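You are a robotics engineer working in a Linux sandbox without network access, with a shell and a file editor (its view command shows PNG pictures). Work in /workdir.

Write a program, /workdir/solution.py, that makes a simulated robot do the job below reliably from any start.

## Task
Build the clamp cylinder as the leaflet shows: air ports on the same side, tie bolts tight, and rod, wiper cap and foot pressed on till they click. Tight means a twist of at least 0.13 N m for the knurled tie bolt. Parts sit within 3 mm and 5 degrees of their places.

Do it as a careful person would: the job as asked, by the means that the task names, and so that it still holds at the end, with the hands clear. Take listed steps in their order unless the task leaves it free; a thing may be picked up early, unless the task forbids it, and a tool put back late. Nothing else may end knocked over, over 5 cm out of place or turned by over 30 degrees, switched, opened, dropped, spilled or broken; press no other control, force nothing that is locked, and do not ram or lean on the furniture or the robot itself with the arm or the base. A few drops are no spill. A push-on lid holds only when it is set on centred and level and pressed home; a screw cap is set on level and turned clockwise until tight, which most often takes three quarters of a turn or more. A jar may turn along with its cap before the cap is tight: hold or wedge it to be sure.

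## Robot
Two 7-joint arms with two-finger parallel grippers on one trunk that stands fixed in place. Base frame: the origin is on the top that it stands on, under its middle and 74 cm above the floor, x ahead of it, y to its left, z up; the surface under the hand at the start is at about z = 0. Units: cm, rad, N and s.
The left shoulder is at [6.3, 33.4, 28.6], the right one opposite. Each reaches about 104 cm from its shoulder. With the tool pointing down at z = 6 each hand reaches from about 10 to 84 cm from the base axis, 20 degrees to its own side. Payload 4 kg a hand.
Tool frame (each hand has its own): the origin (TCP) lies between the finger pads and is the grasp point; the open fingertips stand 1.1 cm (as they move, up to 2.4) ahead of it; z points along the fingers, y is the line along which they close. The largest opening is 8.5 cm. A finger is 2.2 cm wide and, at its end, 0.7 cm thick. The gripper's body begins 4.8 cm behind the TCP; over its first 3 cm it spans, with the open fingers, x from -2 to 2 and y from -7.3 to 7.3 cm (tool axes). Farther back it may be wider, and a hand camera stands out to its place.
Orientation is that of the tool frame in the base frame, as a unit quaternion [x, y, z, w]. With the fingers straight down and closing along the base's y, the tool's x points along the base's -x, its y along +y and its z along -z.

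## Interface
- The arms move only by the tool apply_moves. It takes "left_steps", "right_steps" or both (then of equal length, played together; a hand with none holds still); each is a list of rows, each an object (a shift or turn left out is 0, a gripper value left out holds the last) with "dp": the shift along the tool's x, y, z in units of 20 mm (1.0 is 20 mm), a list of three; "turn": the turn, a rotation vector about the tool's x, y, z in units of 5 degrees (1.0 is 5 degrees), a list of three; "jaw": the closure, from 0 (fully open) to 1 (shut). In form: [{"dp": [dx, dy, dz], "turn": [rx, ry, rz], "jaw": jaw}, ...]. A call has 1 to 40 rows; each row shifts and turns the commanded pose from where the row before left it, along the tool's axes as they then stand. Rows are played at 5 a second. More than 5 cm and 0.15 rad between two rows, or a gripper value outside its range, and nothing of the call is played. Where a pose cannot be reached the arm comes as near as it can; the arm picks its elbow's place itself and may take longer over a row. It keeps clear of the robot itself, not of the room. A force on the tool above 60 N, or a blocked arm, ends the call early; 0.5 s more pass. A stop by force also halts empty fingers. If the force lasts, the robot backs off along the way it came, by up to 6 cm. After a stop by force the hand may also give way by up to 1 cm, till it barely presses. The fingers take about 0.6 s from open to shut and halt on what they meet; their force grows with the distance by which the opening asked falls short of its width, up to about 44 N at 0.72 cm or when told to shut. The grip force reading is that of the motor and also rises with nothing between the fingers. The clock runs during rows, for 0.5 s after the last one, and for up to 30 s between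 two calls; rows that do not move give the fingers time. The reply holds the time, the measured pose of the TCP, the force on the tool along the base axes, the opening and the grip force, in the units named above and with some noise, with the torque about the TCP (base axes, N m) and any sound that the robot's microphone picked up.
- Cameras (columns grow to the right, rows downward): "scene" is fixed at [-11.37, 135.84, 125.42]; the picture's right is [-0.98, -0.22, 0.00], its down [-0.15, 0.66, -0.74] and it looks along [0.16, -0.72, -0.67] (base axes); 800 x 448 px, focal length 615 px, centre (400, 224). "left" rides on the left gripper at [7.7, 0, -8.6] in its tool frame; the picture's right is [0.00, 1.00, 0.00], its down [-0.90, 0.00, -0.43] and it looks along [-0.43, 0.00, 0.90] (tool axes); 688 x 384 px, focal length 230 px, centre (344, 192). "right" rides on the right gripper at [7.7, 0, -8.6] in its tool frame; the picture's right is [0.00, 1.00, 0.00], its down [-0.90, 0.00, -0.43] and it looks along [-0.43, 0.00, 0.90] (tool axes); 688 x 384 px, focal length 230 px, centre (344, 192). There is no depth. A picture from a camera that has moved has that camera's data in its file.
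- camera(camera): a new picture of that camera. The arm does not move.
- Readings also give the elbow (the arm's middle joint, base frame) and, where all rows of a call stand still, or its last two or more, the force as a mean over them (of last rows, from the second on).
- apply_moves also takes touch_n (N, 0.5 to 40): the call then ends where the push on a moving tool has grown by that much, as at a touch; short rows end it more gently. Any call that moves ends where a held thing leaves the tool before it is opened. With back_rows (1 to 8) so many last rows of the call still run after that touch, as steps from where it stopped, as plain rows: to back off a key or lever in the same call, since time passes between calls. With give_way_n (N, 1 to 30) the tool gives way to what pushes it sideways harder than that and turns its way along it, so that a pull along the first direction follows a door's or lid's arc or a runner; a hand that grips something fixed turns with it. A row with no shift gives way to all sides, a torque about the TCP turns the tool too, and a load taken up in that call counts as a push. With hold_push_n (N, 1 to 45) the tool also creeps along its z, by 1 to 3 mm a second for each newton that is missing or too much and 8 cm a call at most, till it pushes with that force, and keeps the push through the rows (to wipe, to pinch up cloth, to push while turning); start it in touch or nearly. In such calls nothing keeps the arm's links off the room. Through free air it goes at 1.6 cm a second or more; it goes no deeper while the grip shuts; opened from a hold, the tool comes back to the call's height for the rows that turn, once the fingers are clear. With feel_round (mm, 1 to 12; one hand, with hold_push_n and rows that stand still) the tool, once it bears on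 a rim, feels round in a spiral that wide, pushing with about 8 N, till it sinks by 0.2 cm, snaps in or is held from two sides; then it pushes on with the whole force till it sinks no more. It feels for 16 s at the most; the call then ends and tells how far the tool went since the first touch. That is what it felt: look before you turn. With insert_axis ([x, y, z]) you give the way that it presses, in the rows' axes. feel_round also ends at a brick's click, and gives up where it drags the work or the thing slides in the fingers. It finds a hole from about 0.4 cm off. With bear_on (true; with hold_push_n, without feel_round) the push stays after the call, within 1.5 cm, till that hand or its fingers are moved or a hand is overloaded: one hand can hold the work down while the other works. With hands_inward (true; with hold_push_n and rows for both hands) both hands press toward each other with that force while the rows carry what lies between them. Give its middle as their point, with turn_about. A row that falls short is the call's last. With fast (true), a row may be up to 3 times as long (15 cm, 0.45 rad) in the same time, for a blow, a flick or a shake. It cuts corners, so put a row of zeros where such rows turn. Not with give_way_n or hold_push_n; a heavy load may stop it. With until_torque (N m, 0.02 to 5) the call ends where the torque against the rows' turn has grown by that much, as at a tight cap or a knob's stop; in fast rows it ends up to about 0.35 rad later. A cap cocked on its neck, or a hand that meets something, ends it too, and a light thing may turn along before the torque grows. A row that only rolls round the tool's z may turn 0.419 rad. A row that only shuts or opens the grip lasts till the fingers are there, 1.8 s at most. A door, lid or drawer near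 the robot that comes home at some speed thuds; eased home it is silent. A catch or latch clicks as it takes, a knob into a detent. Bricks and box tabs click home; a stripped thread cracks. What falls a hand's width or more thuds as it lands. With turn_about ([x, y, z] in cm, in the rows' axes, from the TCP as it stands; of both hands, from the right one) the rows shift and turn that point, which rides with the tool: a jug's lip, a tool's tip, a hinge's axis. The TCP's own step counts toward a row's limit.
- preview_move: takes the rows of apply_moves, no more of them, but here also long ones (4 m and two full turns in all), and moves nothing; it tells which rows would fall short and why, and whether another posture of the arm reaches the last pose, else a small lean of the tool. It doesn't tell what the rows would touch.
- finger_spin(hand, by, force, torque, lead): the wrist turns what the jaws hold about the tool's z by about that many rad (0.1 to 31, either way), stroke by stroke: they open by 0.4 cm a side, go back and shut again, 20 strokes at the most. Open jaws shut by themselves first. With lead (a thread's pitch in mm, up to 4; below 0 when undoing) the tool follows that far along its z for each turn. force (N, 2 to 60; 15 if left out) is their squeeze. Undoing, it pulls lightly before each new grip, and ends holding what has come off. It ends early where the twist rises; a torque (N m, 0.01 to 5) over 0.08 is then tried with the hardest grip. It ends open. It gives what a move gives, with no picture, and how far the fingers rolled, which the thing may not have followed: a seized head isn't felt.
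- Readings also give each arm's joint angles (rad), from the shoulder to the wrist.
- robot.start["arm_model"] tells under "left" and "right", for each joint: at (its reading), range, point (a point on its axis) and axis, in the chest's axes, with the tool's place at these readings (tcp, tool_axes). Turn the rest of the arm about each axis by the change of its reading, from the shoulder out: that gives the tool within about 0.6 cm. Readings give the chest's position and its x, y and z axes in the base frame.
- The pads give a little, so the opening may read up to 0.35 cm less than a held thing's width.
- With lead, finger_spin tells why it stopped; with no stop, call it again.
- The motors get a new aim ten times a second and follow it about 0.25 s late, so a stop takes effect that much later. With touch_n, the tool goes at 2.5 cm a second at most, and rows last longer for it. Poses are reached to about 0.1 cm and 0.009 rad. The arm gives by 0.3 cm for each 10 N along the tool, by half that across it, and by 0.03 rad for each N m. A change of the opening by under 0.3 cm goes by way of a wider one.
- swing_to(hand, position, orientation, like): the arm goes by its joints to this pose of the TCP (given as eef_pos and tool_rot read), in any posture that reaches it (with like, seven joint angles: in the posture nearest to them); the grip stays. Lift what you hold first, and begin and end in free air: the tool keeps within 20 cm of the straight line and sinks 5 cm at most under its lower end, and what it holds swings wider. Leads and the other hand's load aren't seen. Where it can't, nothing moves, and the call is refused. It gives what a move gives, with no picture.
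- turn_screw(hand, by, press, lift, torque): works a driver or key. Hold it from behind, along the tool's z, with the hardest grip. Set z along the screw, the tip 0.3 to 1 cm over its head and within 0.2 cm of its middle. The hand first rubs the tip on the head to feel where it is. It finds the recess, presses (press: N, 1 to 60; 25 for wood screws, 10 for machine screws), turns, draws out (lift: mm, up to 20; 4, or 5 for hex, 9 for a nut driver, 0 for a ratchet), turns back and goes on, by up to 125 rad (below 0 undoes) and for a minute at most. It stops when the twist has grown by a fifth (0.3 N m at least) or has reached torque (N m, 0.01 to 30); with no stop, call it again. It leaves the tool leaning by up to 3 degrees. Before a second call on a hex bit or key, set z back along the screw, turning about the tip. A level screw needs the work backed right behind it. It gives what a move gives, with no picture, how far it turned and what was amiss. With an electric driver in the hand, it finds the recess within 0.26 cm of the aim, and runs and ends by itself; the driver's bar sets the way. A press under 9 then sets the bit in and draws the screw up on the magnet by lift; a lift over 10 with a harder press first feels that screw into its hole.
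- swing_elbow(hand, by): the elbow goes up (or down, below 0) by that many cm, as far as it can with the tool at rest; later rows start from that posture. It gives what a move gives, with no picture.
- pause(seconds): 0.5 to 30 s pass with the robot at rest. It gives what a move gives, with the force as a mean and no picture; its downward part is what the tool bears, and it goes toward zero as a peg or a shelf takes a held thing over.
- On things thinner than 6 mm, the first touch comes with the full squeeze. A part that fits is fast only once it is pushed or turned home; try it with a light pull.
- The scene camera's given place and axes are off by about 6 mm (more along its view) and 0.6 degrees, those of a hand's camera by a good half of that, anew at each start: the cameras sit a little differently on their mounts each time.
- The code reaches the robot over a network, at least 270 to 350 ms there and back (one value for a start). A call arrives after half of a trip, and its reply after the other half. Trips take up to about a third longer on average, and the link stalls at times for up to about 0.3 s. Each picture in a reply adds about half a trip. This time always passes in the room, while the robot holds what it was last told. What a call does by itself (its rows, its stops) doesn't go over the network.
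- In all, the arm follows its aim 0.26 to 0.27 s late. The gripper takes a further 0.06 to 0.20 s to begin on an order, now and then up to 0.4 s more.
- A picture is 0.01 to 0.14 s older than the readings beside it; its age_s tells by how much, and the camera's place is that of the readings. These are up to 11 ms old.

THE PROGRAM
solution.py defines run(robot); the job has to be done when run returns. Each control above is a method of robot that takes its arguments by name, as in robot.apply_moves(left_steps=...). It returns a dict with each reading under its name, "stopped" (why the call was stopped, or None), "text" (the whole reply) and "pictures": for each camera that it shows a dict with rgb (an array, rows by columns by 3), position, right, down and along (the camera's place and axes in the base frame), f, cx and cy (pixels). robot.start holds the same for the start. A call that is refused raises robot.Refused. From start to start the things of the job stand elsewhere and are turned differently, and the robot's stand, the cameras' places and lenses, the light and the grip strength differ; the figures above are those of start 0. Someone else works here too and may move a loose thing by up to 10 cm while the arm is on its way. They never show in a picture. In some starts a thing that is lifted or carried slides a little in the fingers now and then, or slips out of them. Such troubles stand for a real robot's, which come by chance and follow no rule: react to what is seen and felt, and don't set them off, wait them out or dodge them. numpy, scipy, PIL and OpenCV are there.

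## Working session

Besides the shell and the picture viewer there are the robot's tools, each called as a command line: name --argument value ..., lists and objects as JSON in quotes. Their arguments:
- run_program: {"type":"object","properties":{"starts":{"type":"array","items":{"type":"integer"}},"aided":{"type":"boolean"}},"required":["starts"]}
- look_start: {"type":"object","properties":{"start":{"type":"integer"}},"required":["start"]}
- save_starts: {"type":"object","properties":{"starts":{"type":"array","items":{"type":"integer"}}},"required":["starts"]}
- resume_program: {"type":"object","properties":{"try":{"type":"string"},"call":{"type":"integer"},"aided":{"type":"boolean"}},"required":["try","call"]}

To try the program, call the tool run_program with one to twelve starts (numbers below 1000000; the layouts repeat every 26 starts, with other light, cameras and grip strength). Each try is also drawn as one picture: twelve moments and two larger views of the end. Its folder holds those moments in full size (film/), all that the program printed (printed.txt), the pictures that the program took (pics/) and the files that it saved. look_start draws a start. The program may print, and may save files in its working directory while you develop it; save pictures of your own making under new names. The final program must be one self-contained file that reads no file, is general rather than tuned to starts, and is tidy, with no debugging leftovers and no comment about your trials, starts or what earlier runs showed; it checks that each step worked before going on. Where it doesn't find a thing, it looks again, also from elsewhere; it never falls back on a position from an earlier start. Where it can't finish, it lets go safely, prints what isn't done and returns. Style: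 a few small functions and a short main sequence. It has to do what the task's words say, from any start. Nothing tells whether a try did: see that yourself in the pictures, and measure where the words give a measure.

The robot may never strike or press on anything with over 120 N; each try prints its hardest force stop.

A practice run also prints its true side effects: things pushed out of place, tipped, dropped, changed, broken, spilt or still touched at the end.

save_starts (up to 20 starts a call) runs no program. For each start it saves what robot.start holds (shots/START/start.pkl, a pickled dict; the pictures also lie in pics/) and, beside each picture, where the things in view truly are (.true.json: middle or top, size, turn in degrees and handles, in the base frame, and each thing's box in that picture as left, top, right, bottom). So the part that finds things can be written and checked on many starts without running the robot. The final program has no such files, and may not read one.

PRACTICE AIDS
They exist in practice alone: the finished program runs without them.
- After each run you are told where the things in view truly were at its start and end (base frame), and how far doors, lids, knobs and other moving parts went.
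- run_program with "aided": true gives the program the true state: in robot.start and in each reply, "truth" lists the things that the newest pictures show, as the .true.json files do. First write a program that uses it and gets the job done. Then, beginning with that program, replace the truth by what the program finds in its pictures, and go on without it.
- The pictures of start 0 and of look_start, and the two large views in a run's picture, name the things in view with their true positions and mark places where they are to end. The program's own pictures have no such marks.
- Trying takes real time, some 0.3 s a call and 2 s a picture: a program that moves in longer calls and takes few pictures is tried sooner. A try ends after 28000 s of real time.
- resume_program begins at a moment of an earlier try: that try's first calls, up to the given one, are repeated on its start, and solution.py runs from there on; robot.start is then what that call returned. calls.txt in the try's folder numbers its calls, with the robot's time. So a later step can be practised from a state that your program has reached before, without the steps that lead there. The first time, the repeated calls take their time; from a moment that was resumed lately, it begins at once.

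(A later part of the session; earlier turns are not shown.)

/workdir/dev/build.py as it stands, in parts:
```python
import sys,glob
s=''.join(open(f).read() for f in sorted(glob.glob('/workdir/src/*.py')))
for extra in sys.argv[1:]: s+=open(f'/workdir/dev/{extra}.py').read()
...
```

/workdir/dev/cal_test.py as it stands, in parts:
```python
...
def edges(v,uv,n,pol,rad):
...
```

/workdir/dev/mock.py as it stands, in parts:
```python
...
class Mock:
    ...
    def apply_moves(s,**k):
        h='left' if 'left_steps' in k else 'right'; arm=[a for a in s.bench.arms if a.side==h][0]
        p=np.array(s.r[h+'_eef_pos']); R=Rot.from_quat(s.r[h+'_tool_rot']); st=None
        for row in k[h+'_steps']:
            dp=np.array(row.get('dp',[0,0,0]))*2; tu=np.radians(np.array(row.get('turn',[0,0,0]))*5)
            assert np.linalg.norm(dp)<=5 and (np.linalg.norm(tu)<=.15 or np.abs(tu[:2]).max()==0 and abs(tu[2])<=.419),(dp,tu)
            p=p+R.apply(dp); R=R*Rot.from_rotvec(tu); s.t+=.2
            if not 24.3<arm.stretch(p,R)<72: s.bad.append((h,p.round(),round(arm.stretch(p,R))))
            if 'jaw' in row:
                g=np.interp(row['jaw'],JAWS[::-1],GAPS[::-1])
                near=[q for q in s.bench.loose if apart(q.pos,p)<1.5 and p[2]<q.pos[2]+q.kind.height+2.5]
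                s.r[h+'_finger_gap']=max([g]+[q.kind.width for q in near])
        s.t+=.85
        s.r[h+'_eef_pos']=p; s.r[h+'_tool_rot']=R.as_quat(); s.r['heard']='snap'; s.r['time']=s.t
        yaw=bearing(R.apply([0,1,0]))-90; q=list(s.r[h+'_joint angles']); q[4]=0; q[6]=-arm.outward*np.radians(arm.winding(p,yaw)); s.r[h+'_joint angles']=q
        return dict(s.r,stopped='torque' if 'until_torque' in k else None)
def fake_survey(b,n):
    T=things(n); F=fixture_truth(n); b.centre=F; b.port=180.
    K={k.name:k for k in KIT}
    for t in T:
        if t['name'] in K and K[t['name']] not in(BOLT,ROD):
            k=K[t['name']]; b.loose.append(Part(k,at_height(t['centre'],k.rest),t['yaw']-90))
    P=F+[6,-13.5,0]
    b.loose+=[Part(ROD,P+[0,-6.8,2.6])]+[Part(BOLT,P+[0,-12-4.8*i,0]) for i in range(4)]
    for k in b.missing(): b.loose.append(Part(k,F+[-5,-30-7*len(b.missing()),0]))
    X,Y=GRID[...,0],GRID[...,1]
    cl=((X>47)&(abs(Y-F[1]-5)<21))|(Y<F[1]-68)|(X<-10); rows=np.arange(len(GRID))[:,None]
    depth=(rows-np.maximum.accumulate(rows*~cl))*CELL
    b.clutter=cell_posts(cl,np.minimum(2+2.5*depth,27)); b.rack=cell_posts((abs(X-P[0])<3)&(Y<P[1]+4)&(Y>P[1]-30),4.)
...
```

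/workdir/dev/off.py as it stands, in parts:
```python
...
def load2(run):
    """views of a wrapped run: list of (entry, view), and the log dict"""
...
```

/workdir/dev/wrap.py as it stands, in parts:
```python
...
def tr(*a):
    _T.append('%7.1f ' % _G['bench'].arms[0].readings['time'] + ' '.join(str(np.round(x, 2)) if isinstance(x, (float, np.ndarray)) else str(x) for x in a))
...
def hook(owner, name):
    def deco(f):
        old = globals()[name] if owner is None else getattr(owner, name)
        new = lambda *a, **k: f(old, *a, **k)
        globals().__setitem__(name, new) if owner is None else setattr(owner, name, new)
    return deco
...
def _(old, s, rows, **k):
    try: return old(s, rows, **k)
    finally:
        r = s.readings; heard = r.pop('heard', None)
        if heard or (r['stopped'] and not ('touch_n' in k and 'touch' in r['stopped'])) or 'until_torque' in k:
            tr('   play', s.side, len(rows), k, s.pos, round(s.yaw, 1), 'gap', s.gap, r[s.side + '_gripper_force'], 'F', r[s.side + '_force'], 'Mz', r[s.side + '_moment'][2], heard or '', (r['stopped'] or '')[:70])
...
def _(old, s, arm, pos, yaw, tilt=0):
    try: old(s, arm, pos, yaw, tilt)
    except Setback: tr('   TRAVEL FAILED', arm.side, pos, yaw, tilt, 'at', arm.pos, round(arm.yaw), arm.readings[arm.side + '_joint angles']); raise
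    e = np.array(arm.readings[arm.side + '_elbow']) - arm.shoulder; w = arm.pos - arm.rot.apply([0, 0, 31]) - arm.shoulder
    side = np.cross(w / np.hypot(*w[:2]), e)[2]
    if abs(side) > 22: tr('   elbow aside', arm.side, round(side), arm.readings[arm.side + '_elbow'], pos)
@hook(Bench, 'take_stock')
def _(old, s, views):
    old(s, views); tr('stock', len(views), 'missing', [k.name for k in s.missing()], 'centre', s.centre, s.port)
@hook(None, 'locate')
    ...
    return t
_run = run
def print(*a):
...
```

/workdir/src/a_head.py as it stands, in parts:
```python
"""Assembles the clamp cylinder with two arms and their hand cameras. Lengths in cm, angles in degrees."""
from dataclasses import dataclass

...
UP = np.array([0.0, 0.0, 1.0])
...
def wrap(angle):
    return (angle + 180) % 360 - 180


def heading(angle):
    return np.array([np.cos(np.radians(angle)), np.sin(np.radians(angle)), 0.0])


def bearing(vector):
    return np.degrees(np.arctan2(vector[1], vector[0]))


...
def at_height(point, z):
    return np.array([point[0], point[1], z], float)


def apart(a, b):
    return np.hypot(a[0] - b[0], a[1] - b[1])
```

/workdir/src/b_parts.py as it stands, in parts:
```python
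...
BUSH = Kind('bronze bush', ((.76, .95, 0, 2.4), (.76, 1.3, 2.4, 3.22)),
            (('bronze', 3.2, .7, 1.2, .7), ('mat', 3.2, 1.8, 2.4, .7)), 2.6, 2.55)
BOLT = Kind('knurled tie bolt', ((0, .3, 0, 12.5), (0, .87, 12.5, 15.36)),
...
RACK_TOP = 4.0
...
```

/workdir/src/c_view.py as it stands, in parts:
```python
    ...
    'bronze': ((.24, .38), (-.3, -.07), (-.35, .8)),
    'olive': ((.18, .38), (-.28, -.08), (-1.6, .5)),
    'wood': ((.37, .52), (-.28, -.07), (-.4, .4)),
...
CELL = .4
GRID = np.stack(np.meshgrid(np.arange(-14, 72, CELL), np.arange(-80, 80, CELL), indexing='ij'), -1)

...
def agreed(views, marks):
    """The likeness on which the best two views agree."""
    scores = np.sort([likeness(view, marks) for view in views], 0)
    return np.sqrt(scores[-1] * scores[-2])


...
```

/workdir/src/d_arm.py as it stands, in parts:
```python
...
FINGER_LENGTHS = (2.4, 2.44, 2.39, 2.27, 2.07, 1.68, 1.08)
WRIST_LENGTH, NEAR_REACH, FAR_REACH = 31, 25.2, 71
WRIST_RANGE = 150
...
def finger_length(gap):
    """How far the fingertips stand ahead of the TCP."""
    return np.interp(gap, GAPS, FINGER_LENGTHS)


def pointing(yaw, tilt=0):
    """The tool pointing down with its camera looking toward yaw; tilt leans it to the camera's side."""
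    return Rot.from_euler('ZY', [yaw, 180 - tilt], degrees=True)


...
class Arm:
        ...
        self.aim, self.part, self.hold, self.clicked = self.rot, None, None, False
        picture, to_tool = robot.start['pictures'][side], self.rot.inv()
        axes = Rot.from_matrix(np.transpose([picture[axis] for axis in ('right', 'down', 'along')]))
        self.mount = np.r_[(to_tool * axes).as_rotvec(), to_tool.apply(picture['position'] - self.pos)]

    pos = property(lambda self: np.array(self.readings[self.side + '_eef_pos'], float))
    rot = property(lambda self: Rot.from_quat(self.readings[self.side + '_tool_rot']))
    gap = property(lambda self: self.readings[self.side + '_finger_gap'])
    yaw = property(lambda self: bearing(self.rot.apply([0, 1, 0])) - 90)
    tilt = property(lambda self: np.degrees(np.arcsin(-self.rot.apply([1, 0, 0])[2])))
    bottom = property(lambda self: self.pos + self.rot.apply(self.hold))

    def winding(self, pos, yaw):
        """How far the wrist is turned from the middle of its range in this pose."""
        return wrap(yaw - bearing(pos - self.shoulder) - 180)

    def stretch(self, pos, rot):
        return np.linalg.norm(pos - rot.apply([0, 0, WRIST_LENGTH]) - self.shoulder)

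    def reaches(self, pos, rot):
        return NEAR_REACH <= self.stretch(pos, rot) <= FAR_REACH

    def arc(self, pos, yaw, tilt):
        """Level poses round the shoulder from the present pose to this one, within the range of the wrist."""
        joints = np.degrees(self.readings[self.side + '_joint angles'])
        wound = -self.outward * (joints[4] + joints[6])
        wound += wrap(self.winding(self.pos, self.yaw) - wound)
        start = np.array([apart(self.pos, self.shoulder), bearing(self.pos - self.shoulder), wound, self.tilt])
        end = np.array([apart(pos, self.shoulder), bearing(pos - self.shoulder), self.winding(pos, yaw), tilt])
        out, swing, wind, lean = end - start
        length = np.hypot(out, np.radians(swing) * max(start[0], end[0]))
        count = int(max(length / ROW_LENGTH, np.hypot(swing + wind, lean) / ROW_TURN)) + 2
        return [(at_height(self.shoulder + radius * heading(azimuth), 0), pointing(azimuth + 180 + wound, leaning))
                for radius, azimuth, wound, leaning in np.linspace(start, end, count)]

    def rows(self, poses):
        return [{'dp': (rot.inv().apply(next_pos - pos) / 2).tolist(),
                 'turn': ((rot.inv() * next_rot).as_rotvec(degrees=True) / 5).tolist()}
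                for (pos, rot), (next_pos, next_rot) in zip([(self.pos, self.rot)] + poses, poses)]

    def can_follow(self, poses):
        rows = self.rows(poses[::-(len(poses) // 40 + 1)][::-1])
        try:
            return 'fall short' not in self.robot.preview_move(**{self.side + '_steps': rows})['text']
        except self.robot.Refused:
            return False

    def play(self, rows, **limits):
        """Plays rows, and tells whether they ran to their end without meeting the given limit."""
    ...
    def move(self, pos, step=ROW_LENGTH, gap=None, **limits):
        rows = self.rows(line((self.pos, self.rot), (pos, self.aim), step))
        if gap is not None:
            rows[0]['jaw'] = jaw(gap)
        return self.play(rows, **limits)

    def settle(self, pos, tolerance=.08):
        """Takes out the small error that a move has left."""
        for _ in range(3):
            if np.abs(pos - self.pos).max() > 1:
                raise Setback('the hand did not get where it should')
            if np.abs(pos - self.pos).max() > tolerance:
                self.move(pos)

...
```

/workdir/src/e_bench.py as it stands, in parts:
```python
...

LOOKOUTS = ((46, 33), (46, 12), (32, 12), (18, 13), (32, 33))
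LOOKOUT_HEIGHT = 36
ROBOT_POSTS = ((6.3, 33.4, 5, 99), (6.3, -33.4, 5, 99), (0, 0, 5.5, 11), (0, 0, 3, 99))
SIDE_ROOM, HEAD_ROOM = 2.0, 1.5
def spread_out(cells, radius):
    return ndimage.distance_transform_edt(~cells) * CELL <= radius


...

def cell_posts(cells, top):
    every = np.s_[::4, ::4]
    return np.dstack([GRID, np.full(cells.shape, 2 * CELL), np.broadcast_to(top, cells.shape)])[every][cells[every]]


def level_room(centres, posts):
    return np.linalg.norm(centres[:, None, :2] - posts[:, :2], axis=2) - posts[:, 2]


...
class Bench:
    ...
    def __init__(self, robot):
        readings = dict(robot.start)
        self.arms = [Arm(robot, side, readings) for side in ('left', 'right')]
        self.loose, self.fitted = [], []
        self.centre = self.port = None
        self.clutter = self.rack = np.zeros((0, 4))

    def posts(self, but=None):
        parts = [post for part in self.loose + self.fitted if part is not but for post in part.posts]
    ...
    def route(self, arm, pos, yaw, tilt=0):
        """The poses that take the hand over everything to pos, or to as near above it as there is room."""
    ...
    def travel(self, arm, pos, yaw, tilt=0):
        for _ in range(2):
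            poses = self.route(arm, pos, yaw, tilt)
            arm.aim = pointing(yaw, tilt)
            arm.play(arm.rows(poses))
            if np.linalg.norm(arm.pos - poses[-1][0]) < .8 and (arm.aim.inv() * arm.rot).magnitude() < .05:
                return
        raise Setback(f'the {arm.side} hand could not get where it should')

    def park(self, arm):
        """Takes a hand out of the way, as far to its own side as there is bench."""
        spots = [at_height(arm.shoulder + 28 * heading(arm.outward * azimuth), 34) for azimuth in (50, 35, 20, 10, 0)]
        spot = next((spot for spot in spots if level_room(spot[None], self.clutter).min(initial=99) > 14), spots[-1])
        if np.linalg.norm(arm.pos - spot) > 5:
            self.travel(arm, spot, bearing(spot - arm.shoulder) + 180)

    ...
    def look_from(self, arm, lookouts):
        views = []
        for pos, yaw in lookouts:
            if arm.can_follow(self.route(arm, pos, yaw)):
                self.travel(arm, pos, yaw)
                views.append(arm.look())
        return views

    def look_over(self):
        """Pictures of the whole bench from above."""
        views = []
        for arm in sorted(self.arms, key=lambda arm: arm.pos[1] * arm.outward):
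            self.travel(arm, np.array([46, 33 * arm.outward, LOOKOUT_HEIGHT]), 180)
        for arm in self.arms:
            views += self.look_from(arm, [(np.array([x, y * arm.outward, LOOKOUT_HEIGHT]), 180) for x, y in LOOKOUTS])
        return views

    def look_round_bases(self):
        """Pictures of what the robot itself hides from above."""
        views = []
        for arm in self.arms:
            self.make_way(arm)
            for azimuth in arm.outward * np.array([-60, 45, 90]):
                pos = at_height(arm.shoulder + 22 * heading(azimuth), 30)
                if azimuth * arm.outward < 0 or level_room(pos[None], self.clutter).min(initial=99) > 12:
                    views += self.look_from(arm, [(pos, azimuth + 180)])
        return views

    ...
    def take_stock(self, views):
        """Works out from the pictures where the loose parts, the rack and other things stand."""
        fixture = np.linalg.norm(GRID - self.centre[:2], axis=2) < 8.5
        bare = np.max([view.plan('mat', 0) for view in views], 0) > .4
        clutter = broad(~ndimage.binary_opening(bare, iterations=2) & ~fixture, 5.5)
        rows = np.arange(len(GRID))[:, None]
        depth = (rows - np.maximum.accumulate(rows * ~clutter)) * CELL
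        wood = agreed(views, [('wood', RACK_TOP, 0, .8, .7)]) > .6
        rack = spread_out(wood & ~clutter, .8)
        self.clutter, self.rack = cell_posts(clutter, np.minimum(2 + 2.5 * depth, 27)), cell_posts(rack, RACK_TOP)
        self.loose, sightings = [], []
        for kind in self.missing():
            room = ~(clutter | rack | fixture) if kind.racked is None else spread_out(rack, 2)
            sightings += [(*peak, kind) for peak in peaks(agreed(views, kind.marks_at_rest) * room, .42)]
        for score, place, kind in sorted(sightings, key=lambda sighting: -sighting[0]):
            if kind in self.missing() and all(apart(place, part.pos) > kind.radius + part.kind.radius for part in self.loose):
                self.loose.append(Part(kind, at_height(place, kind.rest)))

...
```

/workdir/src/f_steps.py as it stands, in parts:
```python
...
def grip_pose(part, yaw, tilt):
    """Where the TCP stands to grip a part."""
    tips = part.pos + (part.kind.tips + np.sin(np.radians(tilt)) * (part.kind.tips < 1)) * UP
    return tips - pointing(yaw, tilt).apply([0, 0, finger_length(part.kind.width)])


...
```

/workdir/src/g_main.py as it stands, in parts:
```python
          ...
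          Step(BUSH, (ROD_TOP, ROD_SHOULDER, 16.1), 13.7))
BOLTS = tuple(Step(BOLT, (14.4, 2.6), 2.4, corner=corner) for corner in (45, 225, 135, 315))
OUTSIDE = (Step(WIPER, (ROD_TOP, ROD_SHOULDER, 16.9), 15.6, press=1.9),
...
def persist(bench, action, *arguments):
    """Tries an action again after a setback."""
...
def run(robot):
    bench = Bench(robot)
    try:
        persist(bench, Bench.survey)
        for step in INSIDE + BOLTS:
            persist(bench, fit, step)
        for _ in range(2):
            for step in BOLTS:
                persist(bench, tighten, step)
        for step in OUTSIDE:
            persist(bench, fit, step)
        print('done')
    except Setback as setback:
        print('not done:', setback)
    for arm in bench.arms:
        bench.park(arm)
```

```bash
cd /workdir; python3 - <<'E'
def sub(f,a,b,n=1):
    p='/workdir/src/'+f; s=open(p).read(); assert s.count(a)>=1,(f,a); open(p,'w').write(s.replace(a,b))
sub('d_arm.py',"WRIST_LENGTH, NEAR_REACH, FAR_REACH = 31, 25.2, 71","UPPER_ARM, FOREARM, WRIST_LENGTH = 42.2, 31.4, 31\nNEAR_REACH, FAR_REACH = 25.2, 71")
sub('d_arm.py','''    def stretch(self, pos, rot):
        return np.linalg.norm(pos - rot.apply([0, 0, WRIST_LENGTH]) - self.shoulder)

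    def reaches(self, pos, rot):
        return NEAR_REACH <= self.stretch(pos, rot) <= FAR_REACH
''','''    def wrist(self, pos, rot):
        """Where the wrist is in this pose, from the shoulder."""
        return pos - rot.apply([0, 0, WRIST_LENGTH]) - self.shoulder

    def reaches(self, pos, rot):
        return NEAR_REACH <= np.linalg.norm(self.wrist(pos, rot)) <= FAR_REACH
''')
sub('d_arm.py','''        joints = np.degrees(self.readings[self.side + '_joint angles'])
        wound = -self.outward * (joints[4] + joints[6])
''','''        wound = -self.outward * (self.joints[4] + self.joints[6])
''')
sub('d_arm.py','''    yaw = property(''','''    joints = property(lambda self: np.degrees(self.readings[self.side + '_joint angles']))
    yaw = property(''')
sub('d_arm.py','''    def settle(self''','''    def raise_elbow(self):
        """Brings a wandering elbow back over the line to the wrist, where the upper arm then leans forward."""
        wrist = self.wrist(self.pos, self.rot)
        length = np.linalg.norm(wrist)
        bend = np.arccos(min((UPPER_ARM ** 2 + length ** 2 - FOREARM ** 2) / (2 * UPPER_ARM * length), 1))
        if abs(self.joints[2]) > 20 and np.degrees(np.arcsin(wrist[2] / length) + bend) < 85:
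            with suppress(self.robot.Refused):
                self.readings.update(self.robot.swing_elbow(hand=self.side, by=30))

    def unwind(self):
        """Takes a plain posture high over the bench: elbow up and wrist in the middle of its range."""
        azimuth = bearing(self.pos - self.shoulder)
        pos = at_height(self.shoulder + np.clip(apart(self.pos, self.shoulder), 40, 50) * heading(azimuth), 36)
        self.move(at_height(self.pos, 36))
        with suppress(self.robot.Refused):
            self.readings.update(self.robot.swing_to(
                hand=self.side, position=pos.tolist(), orientation=pointing(azimuth + 180).as_quat().tolist(),
                like=[-self.outward * float(np.radians(azimuth)), .3, 0, 1.4, 0, 1.4, 0]))
        self.aim = self.rot

    def settle(self''')
sub('a_head.py',"from dataclasses","from contextlib import suppress\nfrom dataclasses")
sub('c_view.py',"np.arange(-80, 80, CELL)","np.arange(-90, 90, CELL)")
sub('c_view.py',"    'olive':","    'glare': ((.12, .3), (-.2, .04), (.5, 1.3)),\n    'olive':")
sub('b_parts.py',"(('bronze', 3.2,","(('bronze glare', 3.2,")
sub('e_bench.py','''LOOKOUTS = ((46, 33), (46, 12), (32, 12), (18, 13), (32, 33))
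LOOKOUT_HEIGHT = 36
''','''LOOKOUTS = ((48, 31, 0), (48, 12, 0), (34, 12, 12), (27, 12, 25), (37, 31, 20))
LOOKOUT_HEIGHT = 33
''')
sub('e_bench.py','''        self.clutter = self.rack = np.zeros((0, 4))
''','''        self.clutter = self.rack = np.zeros((0, 4))
        self.edges = {1: 0, -1: 0}
''')
sub('e_bench.py','''            arm.play(arm.rows(poses))
            if np.linalg.norm(arm.pos - poses[-1][0]) < .8 and (arm.aim.inv() * arm.rot).magnitude() < .05:
                return
''','''            arm.play(arm.rows(poses + poses[-1:]))
            if np.linalg.norm(arm.pos - poses[-1][0]) < .8 and (arm.aim.inv() * arm.rot).magnitude() < .05:
                return arm.raise_elbow()
''')
sub('e_bench.py','''        spots = [at_height(arm.shoulder + 28 * heading(arm.outward * azimuth), 34) for azimuth in (50, 35, 20, 10, 0)]
        spot = next((spot for spot in spots if level_room(spot[None], self.clutter).min(initial=99) > 14), spots[-1])
''','''        spots = [at_height(arm.shoulder + 37 * heading(arm.outward * azimuth), 30) for azimuth in (55, 40, 25, 10, 0)]
        spot = next((spot for spot in spots if abs(spot[1]) + 16 < self.edges[arm.outward]), spots[-1])
''')
sub('e_bench.py','''        for pos, yaw in lookouts:
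            if arm.can_follow(self.route(arm, pos, yaw)):
                self.travel(arm, pos, yaw)
''','''        for lookout in lookouts:
            if arm.can_follow(self.route(arm, *lookout)):
                self.travel(arm, *lookout)
''')
sub('e_bench.py','''        for arm in sorted(self.arms, key=lambda arm: arm.pos[1] * arm.outward):
            self.travel(arm, np.array([46, 33 * arm.outward, LOOKOUT_HEIGHT]), 180)
        for arm in self.arms:
            views += self.look_from(arm, [(np.array([x, y * arm.outward, LOOKOUT_HEIGHT]), 180) for x, y in LOOKOUTS])
''','''        lookouts = {arm: [(np.array([x, y * arm.outward, LOOKOUT_HEIGHT]), 180, tilt) for x, y, tilt in LOOKOUTS]
                    for arm in self.arms}
        for arm in sorted(self.arms, key=lambda arm: arm.pos[1] * arm.outward):
            arm.unwind()
            self.travel(arm, *lookouts[arm][0])
        for arm in self.arms:
            views += self.look_from(arm, lookouts[arm])
''')
sub('e_bench.py','''            for azimuth in arm.outward * np.array([-60, 45, 90]):
                pos = at_height(arm.shoulder + 22 * heading(azimuth), 30)
                if azimuth * arm.outward < 0 or level_room(pos[None], self.clutter).min(initial=99) > 12:
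                    views += self.look_from(arm, [(pos, azimuth + 180)])
''','''            for azimuth in arm.outward * np.array([-55, 35, 60, 90]):
                if abs((arm.shoulder + 40 * heading(azimuth))[1]) + 10 < self.edges[arm.outward]:
                    views += self.look_from(arm, [(at_height(arm.shoulder + 28 * heading(azimuth), 28), azimuth + 180, 22)])
''')
sub('e_bench.py','''        wood = agreed(views, [('wood', RACK_TOP, 0, .8, .7)]) > .6
        rack = spread_out(wood & ~clutter, .8)
''','''        rack = largest(spread_out((agreed(views, [('wood', RACK_TOP, 0, .8, .7)]) > .6) & ~clutter, .8))
        across = GRID[0, largest(bare).sum(0) * CELL > 12, 1]
        self.edges = {1: across.max(initial=0), -1: -across.min(initial=0)}
''')
sub('e_bench.py','''def cell_posts''','''def largest(cells):
    labels = ndimage.label(cells)[0]
    return cells & (labels == np.bincount(labels[cells], minlength=1).argmax())


def cell_posts''')
sub('f_steps.py','''    """Where the TCP stands to grip a part."""
    tips = part.pos + (part.kind.tips + np.sin(np.radians(tilt)) * (part.kind.tips < 1)) * UP
    return tips - pointing(yaw, tilt).apply([0, 0, finger_length(part.kind.width)])
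''','''    """Where the TCP stands to grip a part; leaning fingers take it with their lower corners."""
    point, side = part.pos + part.kind.tips * UP, 0
    if tilt:
        point, side = at_height(part.pos - .3 * heading(yaw), max(part.kind.tips - .3, .1)), FINGER_WIDTH / 2
    return point - pointing(yaw, tilt).apply([side, 0, finger_length(part.kind.width)])
''')
sub('d_arm.py',"UPPER_ARM, FOREARM,","FINGER_WIDTH = 2.2\nUPPER_ARM, FOREARM,")
sub('g_main.py',"(45, 225, 135, 315)","(225, 315, 135, 45)")
sub('g_main.py','''            for step in BOLTS:
                persist(bench, tighten''','''            for step in BOLTS[::2] + BOLTS[1::2][::1]:
                persist(bench, tighten''')
sub('g_main.py',"(225, 315, 135, 45)","(225, 315, 45, 135)")
sub('g_main.py',"[1::2][::1]","[1::2]")
s=open('/workdir/dev/mock.py').read().replace("arm.stretch(p,R)","np.linalg.norm(arm.wrist(p,R))").replace("b.port=180.","b.port=180.; b.edges={1:85,-1:68-F[1]}"); open('/workdir/dev/mock.py','w').write(s)
s=open('/workdir/dev/wrap.py').read()
s=s.replace("if abs(side) > 22: tr('   elbow aside', arm.side, round(side), arm.readings[arm.side + '_elbow'], pos)","if abs(side) > 12 or abs(arm.joints[2]) > 70: tr('   elbow aside', arm.side, round(side), arm.joints[:3].round(), pos)")
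s=s.replace("""(r['stopped'] and not ('touch_n' in k and 'touch' in r['stopped']))""","""(r['stopped'] and not ('touch_n' in k and 'changed by as' in r['stopped']))""")
s=s.replace("s.centre, s.port)","s.centre, s.port, s.edges)")
s=s.replace("""_run = run""","""@hook(Arm, 'unwind')
def _(old, s):
    old(s); tr('unwound', s.side, s.pos, s.joints.round(), s.readings['stopped'] or '')
_run = run""")
open('/workdir/dev/wrap.py','w').write(s)
E
python3 dev/mock.py 4 9 | sed 's/bolt:/b/g' | tail -4; python3 dev/build.py wrap
```

```text
1121 lines
Traceback (most recent call last):
  File "/workdir/dev/mock.py", line 47, in <module>
    t=time.time(); run(m); print(n,round(m.t),'cpu',round(time.time()-t),' '.join(out),m.bad[:3])
                   ~~~^^^
  File "/workdir/src/g_main.py", line 35, in run
    persist(bench, fit, step)
    ~~~~~~~^^^^^^^^^^^^^^^^^^
  File "/workdir/src/g_main.py", line 23, in persist
    return action(bench, *arguments)
  File "/workdir/src/f_steps.py", line 248, in fit
    arm = take(bench, step)
  File "/workdir/src/f_steps.py", line 155, in take
    arm = pick_up(bench, part, step)
  File "/workdir/dev/mock.py", line 45, in pick_up
    a=_pick(b,part,step); g=grip_pose(part,a.yaw,a.tilt); c=crowding(np.vstack([b.posts(but=part),ROBOT_POSTS]),part.kind.width+1.6,g,a.rot)
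  File "/workdir/src/f_steps.py", line 111, in pick_up
    arm, yaw, tilt = approach(bench, part, step)
                     ~~~~~~~~^^^^^^^^^^^^^^^^^^^
  File "/workdir/src/f_steps.py", line 95, in approach
    arm, yaw, tilt = grip = choose_grip(bench, part, step)
                            ~~~~~~~~~~~^^^^^^^^^^^^^^^^^^^
  File "/workdir/src/f_steps.py", line 83, in choose_grip
    bench.make_way(arm)
    ~~~~~~~~~~~~~~^^^^^
  File "/workdir/src/e_bench.py", line 105, in make_way
    self.park(self.arms[arm is self.arms[0]])
    ~~~~~~~~~^^^^^^^^^^^^^^^^^^^^^^^^^^^^^^^^
  File "/workdir/src/e_bench.py", line 102, in park
    self.travel(arm, spot, bearing(spot - arm.shoulder) + 180)
    ~~~~~~~~~~~^^^^^^^^^^^^^^^^^^^^^^^^^^^^^^^^^^^^^^^^^^^^^^^
  File "/workdir/src/e_bench.py", line 94, in travel
    return arm.raise_elbow()
           ~~~~~~~~~~~~~~~^^
  File "/workdir/src/d_arm.py", line 125, in raise_elbow
    self.readings.update(self.robot.swing_elbow(hand=self.side, by=30))
                         ^^^^^^^^^^^^^^^^^^^^^^
AttributeError: 'Mock' object has no attribute 'swing_elbow'
```

run_program --starts '[16,4,21,9,22,19]' --aided true

```text
start 16: the program ran to its end; ended at 1588 s after 670 calls; force stops 0; side effects: none; picture: runs/015_start16/film.png
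truly, at the start (base frame, cm): yellow buffer middle [43.3, -7.6, 0.5], turned -174.0 degrees; yellow buffer middle [53.8, 21.9, 0.5], turned 79.0 degrees; piston middle [37.0, -23.5, 4.8], turned -90.0 degrees; blue piston seal middle [15.7, -11.0, 0.4], turned 29.0 degrees; black guide ring middle [35.7, 14.7, 0.4], turned -96.0 degrees; piston plate middle [11.5, 22.4, 0.4], turned -95.0 degrees; cylinder barrel middle [14.0, 11.0, 5.0], turned -32.0 degrees; front end cap middle [36.6, 29.6, 2.0], turned 73.0 degrees; bronze bush middle [24.6, 5.0, 1.6], turned 80.0 degrees; dust boot middle [21.5, -23.0, 1.0], turned 175.0 degrees; piston rod middle [37.0, -30.3, 10.2], turned -90.0 degrees; red wiper cap middle [29.1, -21.7, 1.0], turned 141.0 degrees; clamp foot middle [35.5, -58.8, 1.4], turned 121.0 degrees; knurled tie bolt middle [37.0, -35.5, 7.7], turned -90.0 degrees; knurled tie bolt middle [37.0, -40.3, 7.7], turned -90.0 degrees; knurled tie bolt middle [37.0, -45.1, 7.7], turned -90.0 degrees
truly, at the end (base frame, cm): cylinder barrel middle [31.0, -10.0, 7.6], turned -34.0 degrees; front end cap middle [30.4, -9.9, 14.1], turned -90.0 degrees; dust boot middle [31.0, -9.9, 18.4], turned 175.0 degrees; piston rod middle [31.0, -10.0, 13.1], turned -95.0 degrees; red wiper cap middle [31.0, -10.0, 16.5], turned 122.0 degrees; clamp foot middle [31.0, -10.0, 20.9], turned -169.0 degrees; knurled tie bolt middle [33.8, -7.2, 9.5], turned -69.0 degrees; knurled tie bolt middle [28.2, -7.2, 9.5], turned -112.0 degrees; knurled tie bolt middle [28.2, -12.8, 9.5], turned -37.0 degrees; knurled tie bolt middle [33.8, -12.8, 9.5], turned -150.0 degrees
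the knurled tie bolt is not where it was seen
done

start 4: the program ran to its end; ended at 1600 s after 674 calls; force stops 0; side effects: none; picture: runs/015_start4/film.png
truly, at the start (base frame, cm): yellow buffer middle [21.4, 34.3, 0.5], turned -32.0 degrees; yellow buffer middle [18.3, 23.1, 0.5], turned -82.0 degrees; piston middle [37.0, 6.5, 4.8], turned -90.0 degrees; blue piston seal middle [34.2, 52.7, 0.4], turned -52.0 degrees; black guide ring middle [16.4, 42.2, 0.4], turned 40.0 degrees; piston plate middle [2.4, 43.9, 0.4], turned 36.0 degrees; cylinder barrel middle [39.9, 24.9, 5.0], turned -50.0 degrees; front end cap middle [37.5, 41.1, 2.0], turned -92.0 degrees; bronze bush middle [41.8, 33.1, 1.6], turned 116.0 degrees; dust boot middle [23.2, 6.7, 1.0], turned 56.0 degrees; piston rod middle [37.0, -0.3, 10.2], turned -90.0 degrees; red wiper cap middle [23.2, -13.7, 1.0], turned 119.0 degrees; clamp foot middle [30.7, -26.2, 1.4], turned 47.0 degrees; knurled tie bolt middle [37.0, -5.5, 7.7], turned -90.0 degrees; knurled tie bolt middle [37.0, -10.3, 7.7], turned -90.0 degrees; knurled tie bolt middle [37.0, -15.1, 7.7], turned -90.0 degrees
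truly, at the end (base frame, cm): cylinder barrel middle [31.0, 20.0, 7.6], turned -52.0 degrees; front end cap middle [30.4, 20.0, 14.1], turned -90.0 degrees; dust boot middle [31.0, 20.0, 18.3], turned 57.0 degrees; piston rod middle [31.0, 20.0, 13.1], turned -89.0 degrees; red wiper cap middle [31.0, 20.0, 16.4], turned 128.0 degrees; clamp foot middle [31.0, 20.0, 20.9], turned 116.0 degrees; knurled tie bolt middle [33.8, 22.8, 9.5], turned -55.0 degrees; knurled tie bolt middle [28.2, 22.8, 9.5], turned -92.0 degrees; knurled tie bolt middle [28.2, 17.2, 9.5], turned -88.0 degrees; knurled tie bolt middle [33.8, 17.2, 9.5], turned -62.0 degrees
done

start 21: the program ran to its end; ended at 608 s after 529 calls; force stops 0; side effects: none; picture: runs/015_start21/film.png
truly, at the start (base frame, cm): yellow buffer middle [36.2, 12.5, 0.5], turned -151.0 degrees; yellow buffer middle [-4.1, 36.4, 0.5], turned -110.0 degrees; piston middle [32.0, 1.5, 4.8], turned -90.0 degrees; blue piston seal middle [22.5, 32.1, 0.4], turned -5.0 degrees; black guide ring middle [44.9, 37.0, 0.4], turned 160.0 degrees; piston plate middle [7.6, 19.3, 0.4], turned 89.0 degrees; cylinder barrel middle [14.4, 53.9, 5.0], turned 64.0 degrees; front end cap middle [34.8, 49.2, 2.0], turned -66.0 degrees; bronze bush middle [35.4, 22.0, 1.6], turned -166.0 degrees; dust boot middle [18.5, -3.3, 1.0], turned 131.0 degrees; piston rod middle [32.0, -5.3, 10.2], turned -90.0 degrees; red wiper cap middle [41.0, -22.9, 1.0], turned 85.0 degrees; clamp foot middle [22.3, -18.3, 1.4], turned -143.0 degrees; knurled tie bolt middle [32.0, -10.5, 7.7], turned -90.0 degrees; knurled tie bolt middle [32.0, -15.3, 7.7], turned -90.0 degrees; knurled tie bolt middle [32.0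, -20.1, 7.7], turned -90.0 degrees
truly, at the end (base frame, cm): yellow buffer middle [26.0, 15.0, 7.8], turned 84.0 degrees; piston plate middle [26.0, 15.0, 6.4], turned 132.0 degrees; cylinder barrel middle [26.0, 15.0, 7.6], turned -23.0 degrees; front end cap middle [35.2, 49.8, 2.0], turned -63.0 degrees; bronze bush middle [35.4, 22.0, 1.6], turned -166.0 degrees; dust boot middle [18.5, -3.3, 1.0], turned 131.0 degrees; piston rod middle [26.0, 15.0, 13.1], turned -90.0 degrees; red wiper cap middle [41.0, -22.9, 1.0], turned 85.0 degrees; clamp foot middle [22.3, -18.3, 1.4], turned -143.0 degrees; knurled tie bolt middle [32.0, -10.5, 7.7], turned -90.0 degrees; knurled tie bolt middle [32.0, -15.3, 7.7], turned -90.0 degrees; knurled tie bolt middle [32.0, -20.1, 7.7], turned -90.0 degrees; knurled tie bolt middle [32.0, -24.9, 7.7], turned -90.0 degrees
the fingers missed the blue piston seal
the fingers missed the blue piston seal
the front end cap is out of reach
the front end cap is out of reach
the front end cap is out of reach
not done: the front end cap is out of reach

start 9: the program ran to its end; ended at 1490 s after 631 calls; force stops 0; side effects: none; picture: runs/015_start9/film.png
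truly, at the start (base frame, cm): yellow buffer middle [15.2, 40.0, 0.5], turned -53.0 degrees; yellow buffer middle [24.1, -15.4, 0.5], turned 17.0 degrees; piston middle [37.0, -8.5, 4.8], turned -90.0 degrees; blue piston seal middle [46.2, 42.8, 0.4], turned 7.0 degrees; black guide ring middle [39.1, 26.1, 0.4], turned 33.0 degrees; piston plate middle [26.1, 40.8, 0.4], turned -123.0 degrees; cylinder barrel middle [16.6, 7.0, 5.0], turned 82.0 degrees; front end cap middle [13.3, 18.7, 2.0], turned -141.0 degrees; bronze bush middle [22.1, 13.5, 1.6], turned 156.0 degrees; dust boot middle [26.1, -5.6, 1.0], turned 132.0 degrees; piston rod middle [37.0, -15.3, 10.2], turned -90.0 degrees; red wiper cap middle [28.5, -26.0, 1.0], turned -34.0 degrees; clamp foot middle [51.4, -30.0, 1.4], turned -106.0 degrees; knurled tie bolt middle [37.0, -20.5, 7.7], turned -90.0 degrees; knurled tie bolt middle [37.0, -25.3, 7.7], turned -90.0 degrees; knurled tie bolt middle [37.0, -30.1, 7.7], turned -90.0 degrees
truly, at the end (base frame, cm): cylinder barrel middle [31.0, 5.0, 7.6], turned 71.0 degrees; front end cap middle [30.4, 5.1, 14.1], turned -90.0 degrees; dust boot middle [31.0, 5.1, 18.3], turned 152.0 degrees; piston rod middle [31.0, 5.1, 13.1], turned -49.0 degrees; red wiper cap middle [31.0, 5.1, 16.4], turned -24.0 degrees; clamp foot middle [31.0, 5.1, 20.9], turned -97.0 degrees; knurled tie bolt middle [33.8, 7.8, 9.5], turned -167.0 degrees; knurled tie bolt middle [28.2, 7.8, 9.5], turned -63.0 degrees; knurled tie bolt middle [28.2, 2.2, 9.5], turned -97.0 degrees; knurled tie bolt middle [33.8, 2.2, 9.5], turned -154.0 degrees
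done

start 22: the program ran to its end; ended at 625 s after 334 calls; force stops 0; side effects: none; picture: runs/015_start22/film.png
truly, at the start (base frame, cm): yellow buffer middle [34.6, 22.5, 0.5], turned 69.0 degrees; yellow buffer middle [13.7, 26.1, 0.5], turned 153.0 degrees; piston middle [37.0, -23.5, 4.8], turned -90.0 degrees; blue piston seal middle [7.6, 17.2, 0.4], turned -42.0 degrees; black guide ring middle [13.2, -19.4, 0.4], turned -175.0 degrees; piston plate middle [26.1, 38.0, 0.4], turned -57.0 degrees; cylinder barrel middle [26.1, 11.4, 5.0], turned -127.0 degrees; front end cap middle [44.7, 32.5, 2.0], turned -73.0 degrees; bronze bush middle [48.5, -43.1, 1.6], turned -84.0 degrees; dust boot middle [41.0, -56.0, 1.0], turned 81.0 degrees; piston rod middle [37.0, -30.3, 10.2], turned -90.0 degrees; red wiper cap middle [20.2, 0.8, 1.0], turned -4.0 degrees; clamp foot middle [25.2, -24.6, 1.4], turned 37.0 degrees; knurled tie bolt middle [37.0, -35.5, 7.7], turned -90.0 degrees; knurled tie bolt middle [37.0, -40.3, 7.7], turned -90.0 degrees; knurled tie bolt middle [37.0, -45.1, 7.7], turned -90.0 degrees
truly, at the end (base frame, cm): cylinder barrel middle [31.0, -10.0, 7.6], turned -151.0 degrees; front end cap middle [30.4, -10.0, 14.2], turned -93.0 degrees; bronze bush middle [31.0, -10.0, 15.3], turned 51.0 degrees; dust boot middle [41.0, -56.0, 1.0], turned 81.0 degrees; piston rod middle [31.0, -10.0, 13.1], turned -36.0 degrees; red wiper cap middle [20.2, 0.8, 1.0], turned -4.0 degrees; clamp foot middle [25.2, -24.6, 1.4], turned 37.0 degrees; knurled tie bolt middle [37.0, -35.5, 7.7], turned -90.0 degrees; knurled tie bolt middle [37.0, -40.3, 7.7], turned -90.0 degrees; knurled tie bolt middle [37.0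, -45.1, 7.7], turned -90.0 degrees; knurled tie bolt middle [37.0, -49.9, 7.7], turned -90.0 degrees
the cylinder barrel slipped out of the fingers
stopped in row 1 (left hand): the held thing left the tool; the commanded pose is now the measured one
the fingers missed the knurled tie bolt
the fingers missed the knurled tie bolt
the fingers missed the knurled tie bolt
not done: the fingers missed the knurled tie bolt

start 19: the program ran to its end; ended at 366 s after 203 calls; force stops 0; side effects: cy buffer1 is still touched; picture: runs/015_start19/film.png
truly, at the start (base frame, cm): yellow buffer middle [10.5, -21.4, 0.5], turned 26.0 degrees; yellow buffer middle [0.7, 25.5, 0.5], turned 156.0 degrees; piston middle [32.0, -18.5, 4.8], turned -90.0 degrees; blue piston seal middle [22.0, -16.7, 0.4], turned 163.0 degrees; black guide ring middle [8.9, -0.4, 0.4], turned 6.0 degrees; piston plate middle [34.1, 13.2, 0.4], turned 105.0 degrees; cylinder barrel middle [24.4, 38.9, 5.0], turned 61.0 degrees; front end cap middle [15.5, 17.7, 2.0], turned 60.0 degrees; bronze bush middle [14.8, -12.8, 1.6], turned 84.0 degrees; dust boot middle [23.9, -54.5, 1.0], turned 55.0 degrees; piston rod middle [32.0, -25.3, 10.2], turned -90.0 degrees; red wiper cap middle [33.4, 5.9, 1.0], turned -39.0 degrees; clamp foot middle [23.0, -46.9, 1.4], turned 34.0 degrees; knurled tie bolt middle [32.0, -30.5, 7.7], turned -90.0 degrees; knurled tie bolt middle [32.0, -35.3, 7.7], turned -90.0 degrees; knurled tie bolt middle [32.0, -40.1, 7.7], turned -90.0 degrees
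truly, at the end (base frame, cm): yellow buffer middle [7.5, 22.6, 12.1], turned 136.0 degrees; piston middle [26.0, -5.0, 4.4], turned -85.0 degrees; blue piston seal middle [26.0, -5.0, 4.8], turned -147.0 degrees; black guide ring middle [26.0, -5.0, 5.6], turned 35.0 degrees; piston plate middle [26.1, -5.0, 6.4], turned 166.0 degrees; cylinder barrel middle [24.4, 38.9, 5.0], turned 61.0 degrees; front end cap middle [15.5, 17.7, 2.0], turned 60.0 degrees; bronze bush middle [14.8, -12.8, 1.6], turned 84.0 degrees; dust boot middle [23.9, -54.5, 1.0], turned 55.0 degrees; piston rod middle [26.0, -5.0, 13.1], turned -29.0 degrees; red wiper cap middle [33.4, 5.9, 1.0], turned -39.0 degrees; clamp foot middle [23.0, -46.9, 1.4], turned 34.0 degrees; knurled tie bolt middle [32.0, -30.5, 7.7], turned -90.0 degrees; knurled tie bolt middle [32.0, -35.3, 7.7], turned -90.0 degrees; rear end cap middle [25.4, -5.0, 1.9], turned -90.0 degrees; leaflet middle [49.0, 3.7, 13.3], turned -89.0 degrees
the right hand could not get where it should
not done: the right hand could not get where it should
~~~~~~~~^^^^^
  File "solution.py", line 641, in park
    self.travel(arm, spot, bearing(spot - arm.shoulder) + 180)
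    ~~~~~~~~~~~^^^^^^^^^^^^^^^^^^^^^^^^^^^^^^^^^^^^^^^^^^^^^^^
  File "solution.py", line 1042, in <lambda>
    new = lambda *a, **k: f(old, *a, **k)
                          ~^^^^^^^^^^^^^^
  File "solution.py", line 1074, in _
    try: old(s, arm, pos, yaw, tilt)
         ~~~^^^^^^^^^^^^^^^^^^^^^^^^
  File "solution.py", line 634, in travel
    raise Setback(f'the {arm.side} hand could not get where it should')
<run_path>.Setback: the right hand could not get where it should
```

```bash
cd /workdir
sed -n '/== knurled tie bolt 225/,/== knurled tie bolt 315/p' runs/015_start16/trace.txt | cut -c1-170; grep -A200 -m1 until_torque runs/015_start16/trace.txt | sed "s/{'until_torque': 0.16}//; s/stopped in row/row/; s/(.*hand)//" | cut -c1-150 | sed -n '1,/red wiper/p' | head -60
```

```text
  510.3 == knurled tie bolt 225
  519.1   locate knurled tie bolt right -220 0 False [ 41.2 -26.4   0. ] moved 0.0  TRUE d=[-4.2 -9.1] z=[0.0, 15.4] yaw=-90.0 tilt=0
  522.0   locate knurled tie bolt right -220 0 True [ 49.21 -25.78   0.  ] moved 8.0  TRUE d=[-12.21  -9.72] z=[0.0, 15.4] yaw=-90.0 tilt=0
  525.7   locate knurled tie bolt right -220 0 False [ 49.21 -25.78   0.  ] moved 0.0  TRUE d=[-12.21  -9.72] z=[0.0, 15.4] yaw=-90.0 tilt=0
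  528.7   locate knurled tie bolt right -220 0 True [ 51.57 -26.05   0.  ] moved 2.4  TRUE d=[-14.57  -9.45] z=[0.0, 15.4] yaw=-90.0 tilt=0
  536.3   locate knurled tie bolt right 60 0 False [ 51.57 -26.05   0.  ] moved 0.0  TRUE d=[-14.57  -9.45] z=[0.0, 15.4] yaw=-90.0 tilt=0
  539.5   locate knurled tie bolt right 60 0 True [ 49.26 -26.09   0.  ] moved 2.3  TRUE d=[-12.26  -9.41] z=[0.0, 15.4] yaw=-90.0 tilt=0
  545.2   locate knurled tie bolt right -210 0 False [ 49.26 -26.09   0.  ] moved 0.0  TRUE d=[-12.26  -9.41] z=[0.0, 15.4] yaw=-90.0 tilt=0
  548.2   locate knurled tie bolt right -210 0 True [ 51.81 -25.6    0.  ] moved 2.6  TRUE d=[-14.81  -9.9 ] z=[0.0, 15.4] yaw=-90.0 tilt=0
  554.1   locate knurled tie bolt right 50 0 False [ 51.81 -25.6    0.  ] moved 0.0  TRUE d=[-14.81  -9.9 ] z=[0.0, 15.4] yaw=-90.0 tilt=0
  557.1   locate knurled tie bolt right 50 0 True [ 49.07 -25.79   0.  ] moved 2.7  TRUE d=[-12.07  -9.71] z=[0.0, 15.4] yaw=-90.0 tilt=0
  557.1 PRINT the knurled tie bolt is not where it was seen
  557.1 == knurled tie bolt 225
  562.4   locate knurled tie bolt right -230 0 True [ 37.06 -35.48   0.  ] moved 0.3  TRUE d=[-0.06 -0.02] z=[0.0, 15.4] yaw=-90.0 tilt=0
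  570.4   held right gap 1.83 26.7 hold [-0.01  0.   16.33]
  575.9   over gate -135 bottom z 18.59 TRUE d=[ 0.09 -0.  ] z=[18.6, 34.0] yaw=6.0 tilt=0
  579.3    lower 14.8 -> 14.76 aim [0. 0.] at [-0.06 -0.23] F [0.3, 0.5, -1.1] 
  582.2    lower 13.7 -> 13.72 aim [0. 0.] at [0.19 0.02] F [-0.9, 0.2, -0.4] 
  587.9    lower 3.0 -> 2.98 aim [0. 0.] at [-0.06 -0.02] F [0.6, -1.6, -0.8] 
  590.6    lower 2.2 -> 2.39 aim [0. 0.] at [0.17 0.03] F [0.4, 0.4, 0.2] STOP
  592.5    lower 2.1 -> 2.41 aim [0. 0.] at [0.04 0.1 ] F [2.0, 1.7, -1.0] STOP
  675.0   after TRUE d=[0.06 0.05] z=[1.9, 17.3] yaw=143.0 tilt=0 TRUE d=[-0.49 -0.  ] z=[12.2, 16.1] yaw=-90.0 tilt=0
  675.0 == knurled tie bolt 315
 1111.8    play right 20  [33.75 -7.32 18.86] -183.0 gap 1.79 26.4 F [0.7, 2.2, 0.4] Mz 0.01  
 1122.7    play right 20  [33.78 -7.19 18.68] -182.9 gap 1.82 26.6 F [2.2, 1.5, 0.4] Mz 0.0  
 1133.7    play right 20  [33.81 -7.26 18.61] -183.0 gap 1.79 26.8 F [1.4, 2.3, -0.4] Mz 0.0  
 1145.4    play right 20  [33.74 -7.16 18.79] -183.1 gap 1.76 26.8 F [3.2, 1.0, 0.0] Mz 0.02  
 1156.6    play right 20  [33.7  -7.16 18.65] -182.9 gap 1.83 27.0 F [2.1, 2.3, 0.2] Mz 0.03  
 1168.2    play right 20  [33.77 -7.18 18.78] -183.0 gap 1.73 27.0 F [-1.2, -0.3, 2.8] Mz 0.07  
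 1177.0    play right 20  [33.79 -7.22 18.81] -105.8 gap 1.78 26.3 F [0.6, 0.0, 0.0] Mz -0.04  row 5 : the torque grew by the amount asked; th
 1178.5 == tightened 225 595
 1178.5   after TRUE d=[0.06 0.05] z=[1.8, 17.2] yaw=-70.0 tilt=0 TRUE d=[-0.59  0.1 ] z=[12.2, 16.3] yaw=-90.0 tilt=1
 1193.8    play right 20  [ 28.2  -12.81  18.64] -183.0 gap 1.8 26.6 F [-0.5, -1.1, 2.9] Mz 0.02  
 1205.5    play right 20  [ 28.3  -12.83  18.91] -182.9 gap 1.79 26.9 F [-2.1, -1.8, 0.6] Mz 0.0  
 1217.2    play right 20  [ 28.23 -12.75  18.62] -183.1 gap 1.78 26.8 F [-1.4, -2.7, 0.1] Mz 0.03  
 1229.6    play right 20  [ 28.14 -12.78  18.75] -183.0 gap 1.75 26.4 F [0.3, 1.5, 0.6] Mz 0.04  
 1242.6    play right 20  [ 28.3  -12.84  18.76] -167.3 gap 1.77 27.1 F [-2.3, -1.4, -0.8] Mz -0.05  row 19 : the torque grew by the amount asked; t
 1244.0 == tightened 45 464
 1244.0   after TRUE d=[-0.04 -0.05] z=[1.8, 17.2] yaw=5.0 tilt=0 TRUE d=[-0.59 -0.  ] z=[12.2, 16.1] yaw=-90.0 tilt=0
 1260.5    play right 20  [28.22 -7.15 18.69] 86.9 gap 1.75 26.6 F [2.0, -2.9, -0.1] Mz 0.01  
 1271.8    play right 20  [28.21 -7.32 18.76] 87.0 gap 1.78 26.4 F [-2.1, -1.0, 0.9] Mz -0.01  
 1283.2    play right 20  [28.24 -7.28 18.72] 87.2 gap 1.81 26.9 F [-2.0, 1.8, 0.6] Mz 0.01  
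 1294.1    play right 20  [28.16 -7.14 18.73] 87.0 gap 1.79 26.7 F [-2.0, -1.7, 0.5] Mz 0.04  
 1305.6    play right 20  [28.22 -7.27 18.73] 87.2 gap 1.76 26.9 F [-0.3, 0.0, 0.1] Mz 0.12  
 1313.7    play right 20  [28.12 -7.25 18.78] -190.2 gap 1.79 26.7 F [-1.1, 2.1, -0.2] Mz -0.08  row 4 : the torque grew by the amount asked; th
 1315.0 == tightened 315 493
 1315.0   after TRUE d=[-0.04 -0.05] z=[1.8, 17.2] yaw=-107.0 tilt=0 TRUE d=[-0.59 -0.  ] z=[12.2, 16.1] yaw=-90.0 tilt=0
 1330.5    play right 20  [ 33.78 -12.78  18.63] 87.2 gap 1.75 27.1 F [2.9, 1.6, 0.3] Mz 0.01  
 1341.3    play right 20  [ 33.79 -12.7   18.64] 86.7 gap 1.76 26.8 F [1.9, -0.8, -0.2] Mz 0.04  
 1352.3    play right 20  [ 33.8  -12.87  18.73] 87.2 gap 1.79 26.8 F [3.0, -0.9, 1.8] Mz -0.01  
 1363.7    play right 20  [ 33.88 -12.78  18.83] 86.9 gap 1.8 27.4 F [-1.2, 1.6, -0.3] Mz 0.05  
 1377.0    play right 20  [ 33.72 -12.65  18.57] -265.2 gap 1.74 27.1 F [1.1, -0.2, -0.1] Mz -0.07  row 19 : the torque grew by the amount asked; t
 1378.3 == tightened 135 472
 1378.3   after TRUE d=[-5.54 -0.05] z=[1.8, 17.2] yaw=4.0 tilt=0 TRUE d=[-0.59 -0.  ] z=[12.2, 16.1] yaw=-91.0 tilt=0
 1393.7    play right 20  [33.79 -7.28 18.8 ] -105.1 gap 1.75 27.3 F [-0.3, -0.3, -0.2] Mz -0.09  row 5 : the torque grew by the amount asked; th
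 1395.0 == tightened 225 18
 1395.0   after TRUE d=[0.06 0.05] z=[1.8, 17.2] yaw=-69.0 tilt=0 TRUE d=[-0.59  0.1 ] z=[12.2, 16.1] yaw=-91.0 tilt=0
 1410.7    play right 20  [ 28.21 -12.87  18.66] -141.6 gap 1.76 26.5 F [0.4, -2.6, -0.4] Mz 0.03  row 12 : the torque grew by the amount asked; t
 1412.2 == tightened 45 55
 1412.2   after TRUE d=[-0.04 -0.05] z=[1.8, 17.2] yaw=-37.0 tilt=0 TRUE d=[-0.59 -0.  ] z=[12.2, 16.1] yaw=-90.0 tilt=0
 1427.8    play right 20  [28.36 -7.25 18.69] -14.9 gap 1.76 26.8 F [1.0, 2.0, 0.2] Mz -0.07  row 5 : the torque grew by the amount asked; th
 1429.1 == tightened 315 18
 1429.1   after TRUE d=[-0.04  0.05] z=[1.8, 17.2] yaw=-112.0 tilt=0 TRUE d=[-0.59 -0.  ] z=[12.2, 16.1] yaw=-90.0 tilt=0
 1444.4    play right 20  [ 33.87 -12.74  18.7 ] -28.6 gap 1.74 27.1 F [-0.1, 1.1, 0.0] Mz -0.04  row 8 : the torque grew by the amount asked; th
 1445.9 == tightened 135 32
 1445.9   after TRUE d=[-5.54 -0.05] z=[1.8, 17.2] yaw=-37.0 tilt=0 TRUE d=[-0.59  0.1 ] z=[12.2, 16.1] yaw=-90.0 tilt=0
 1445.9 == red wiper cap 
```

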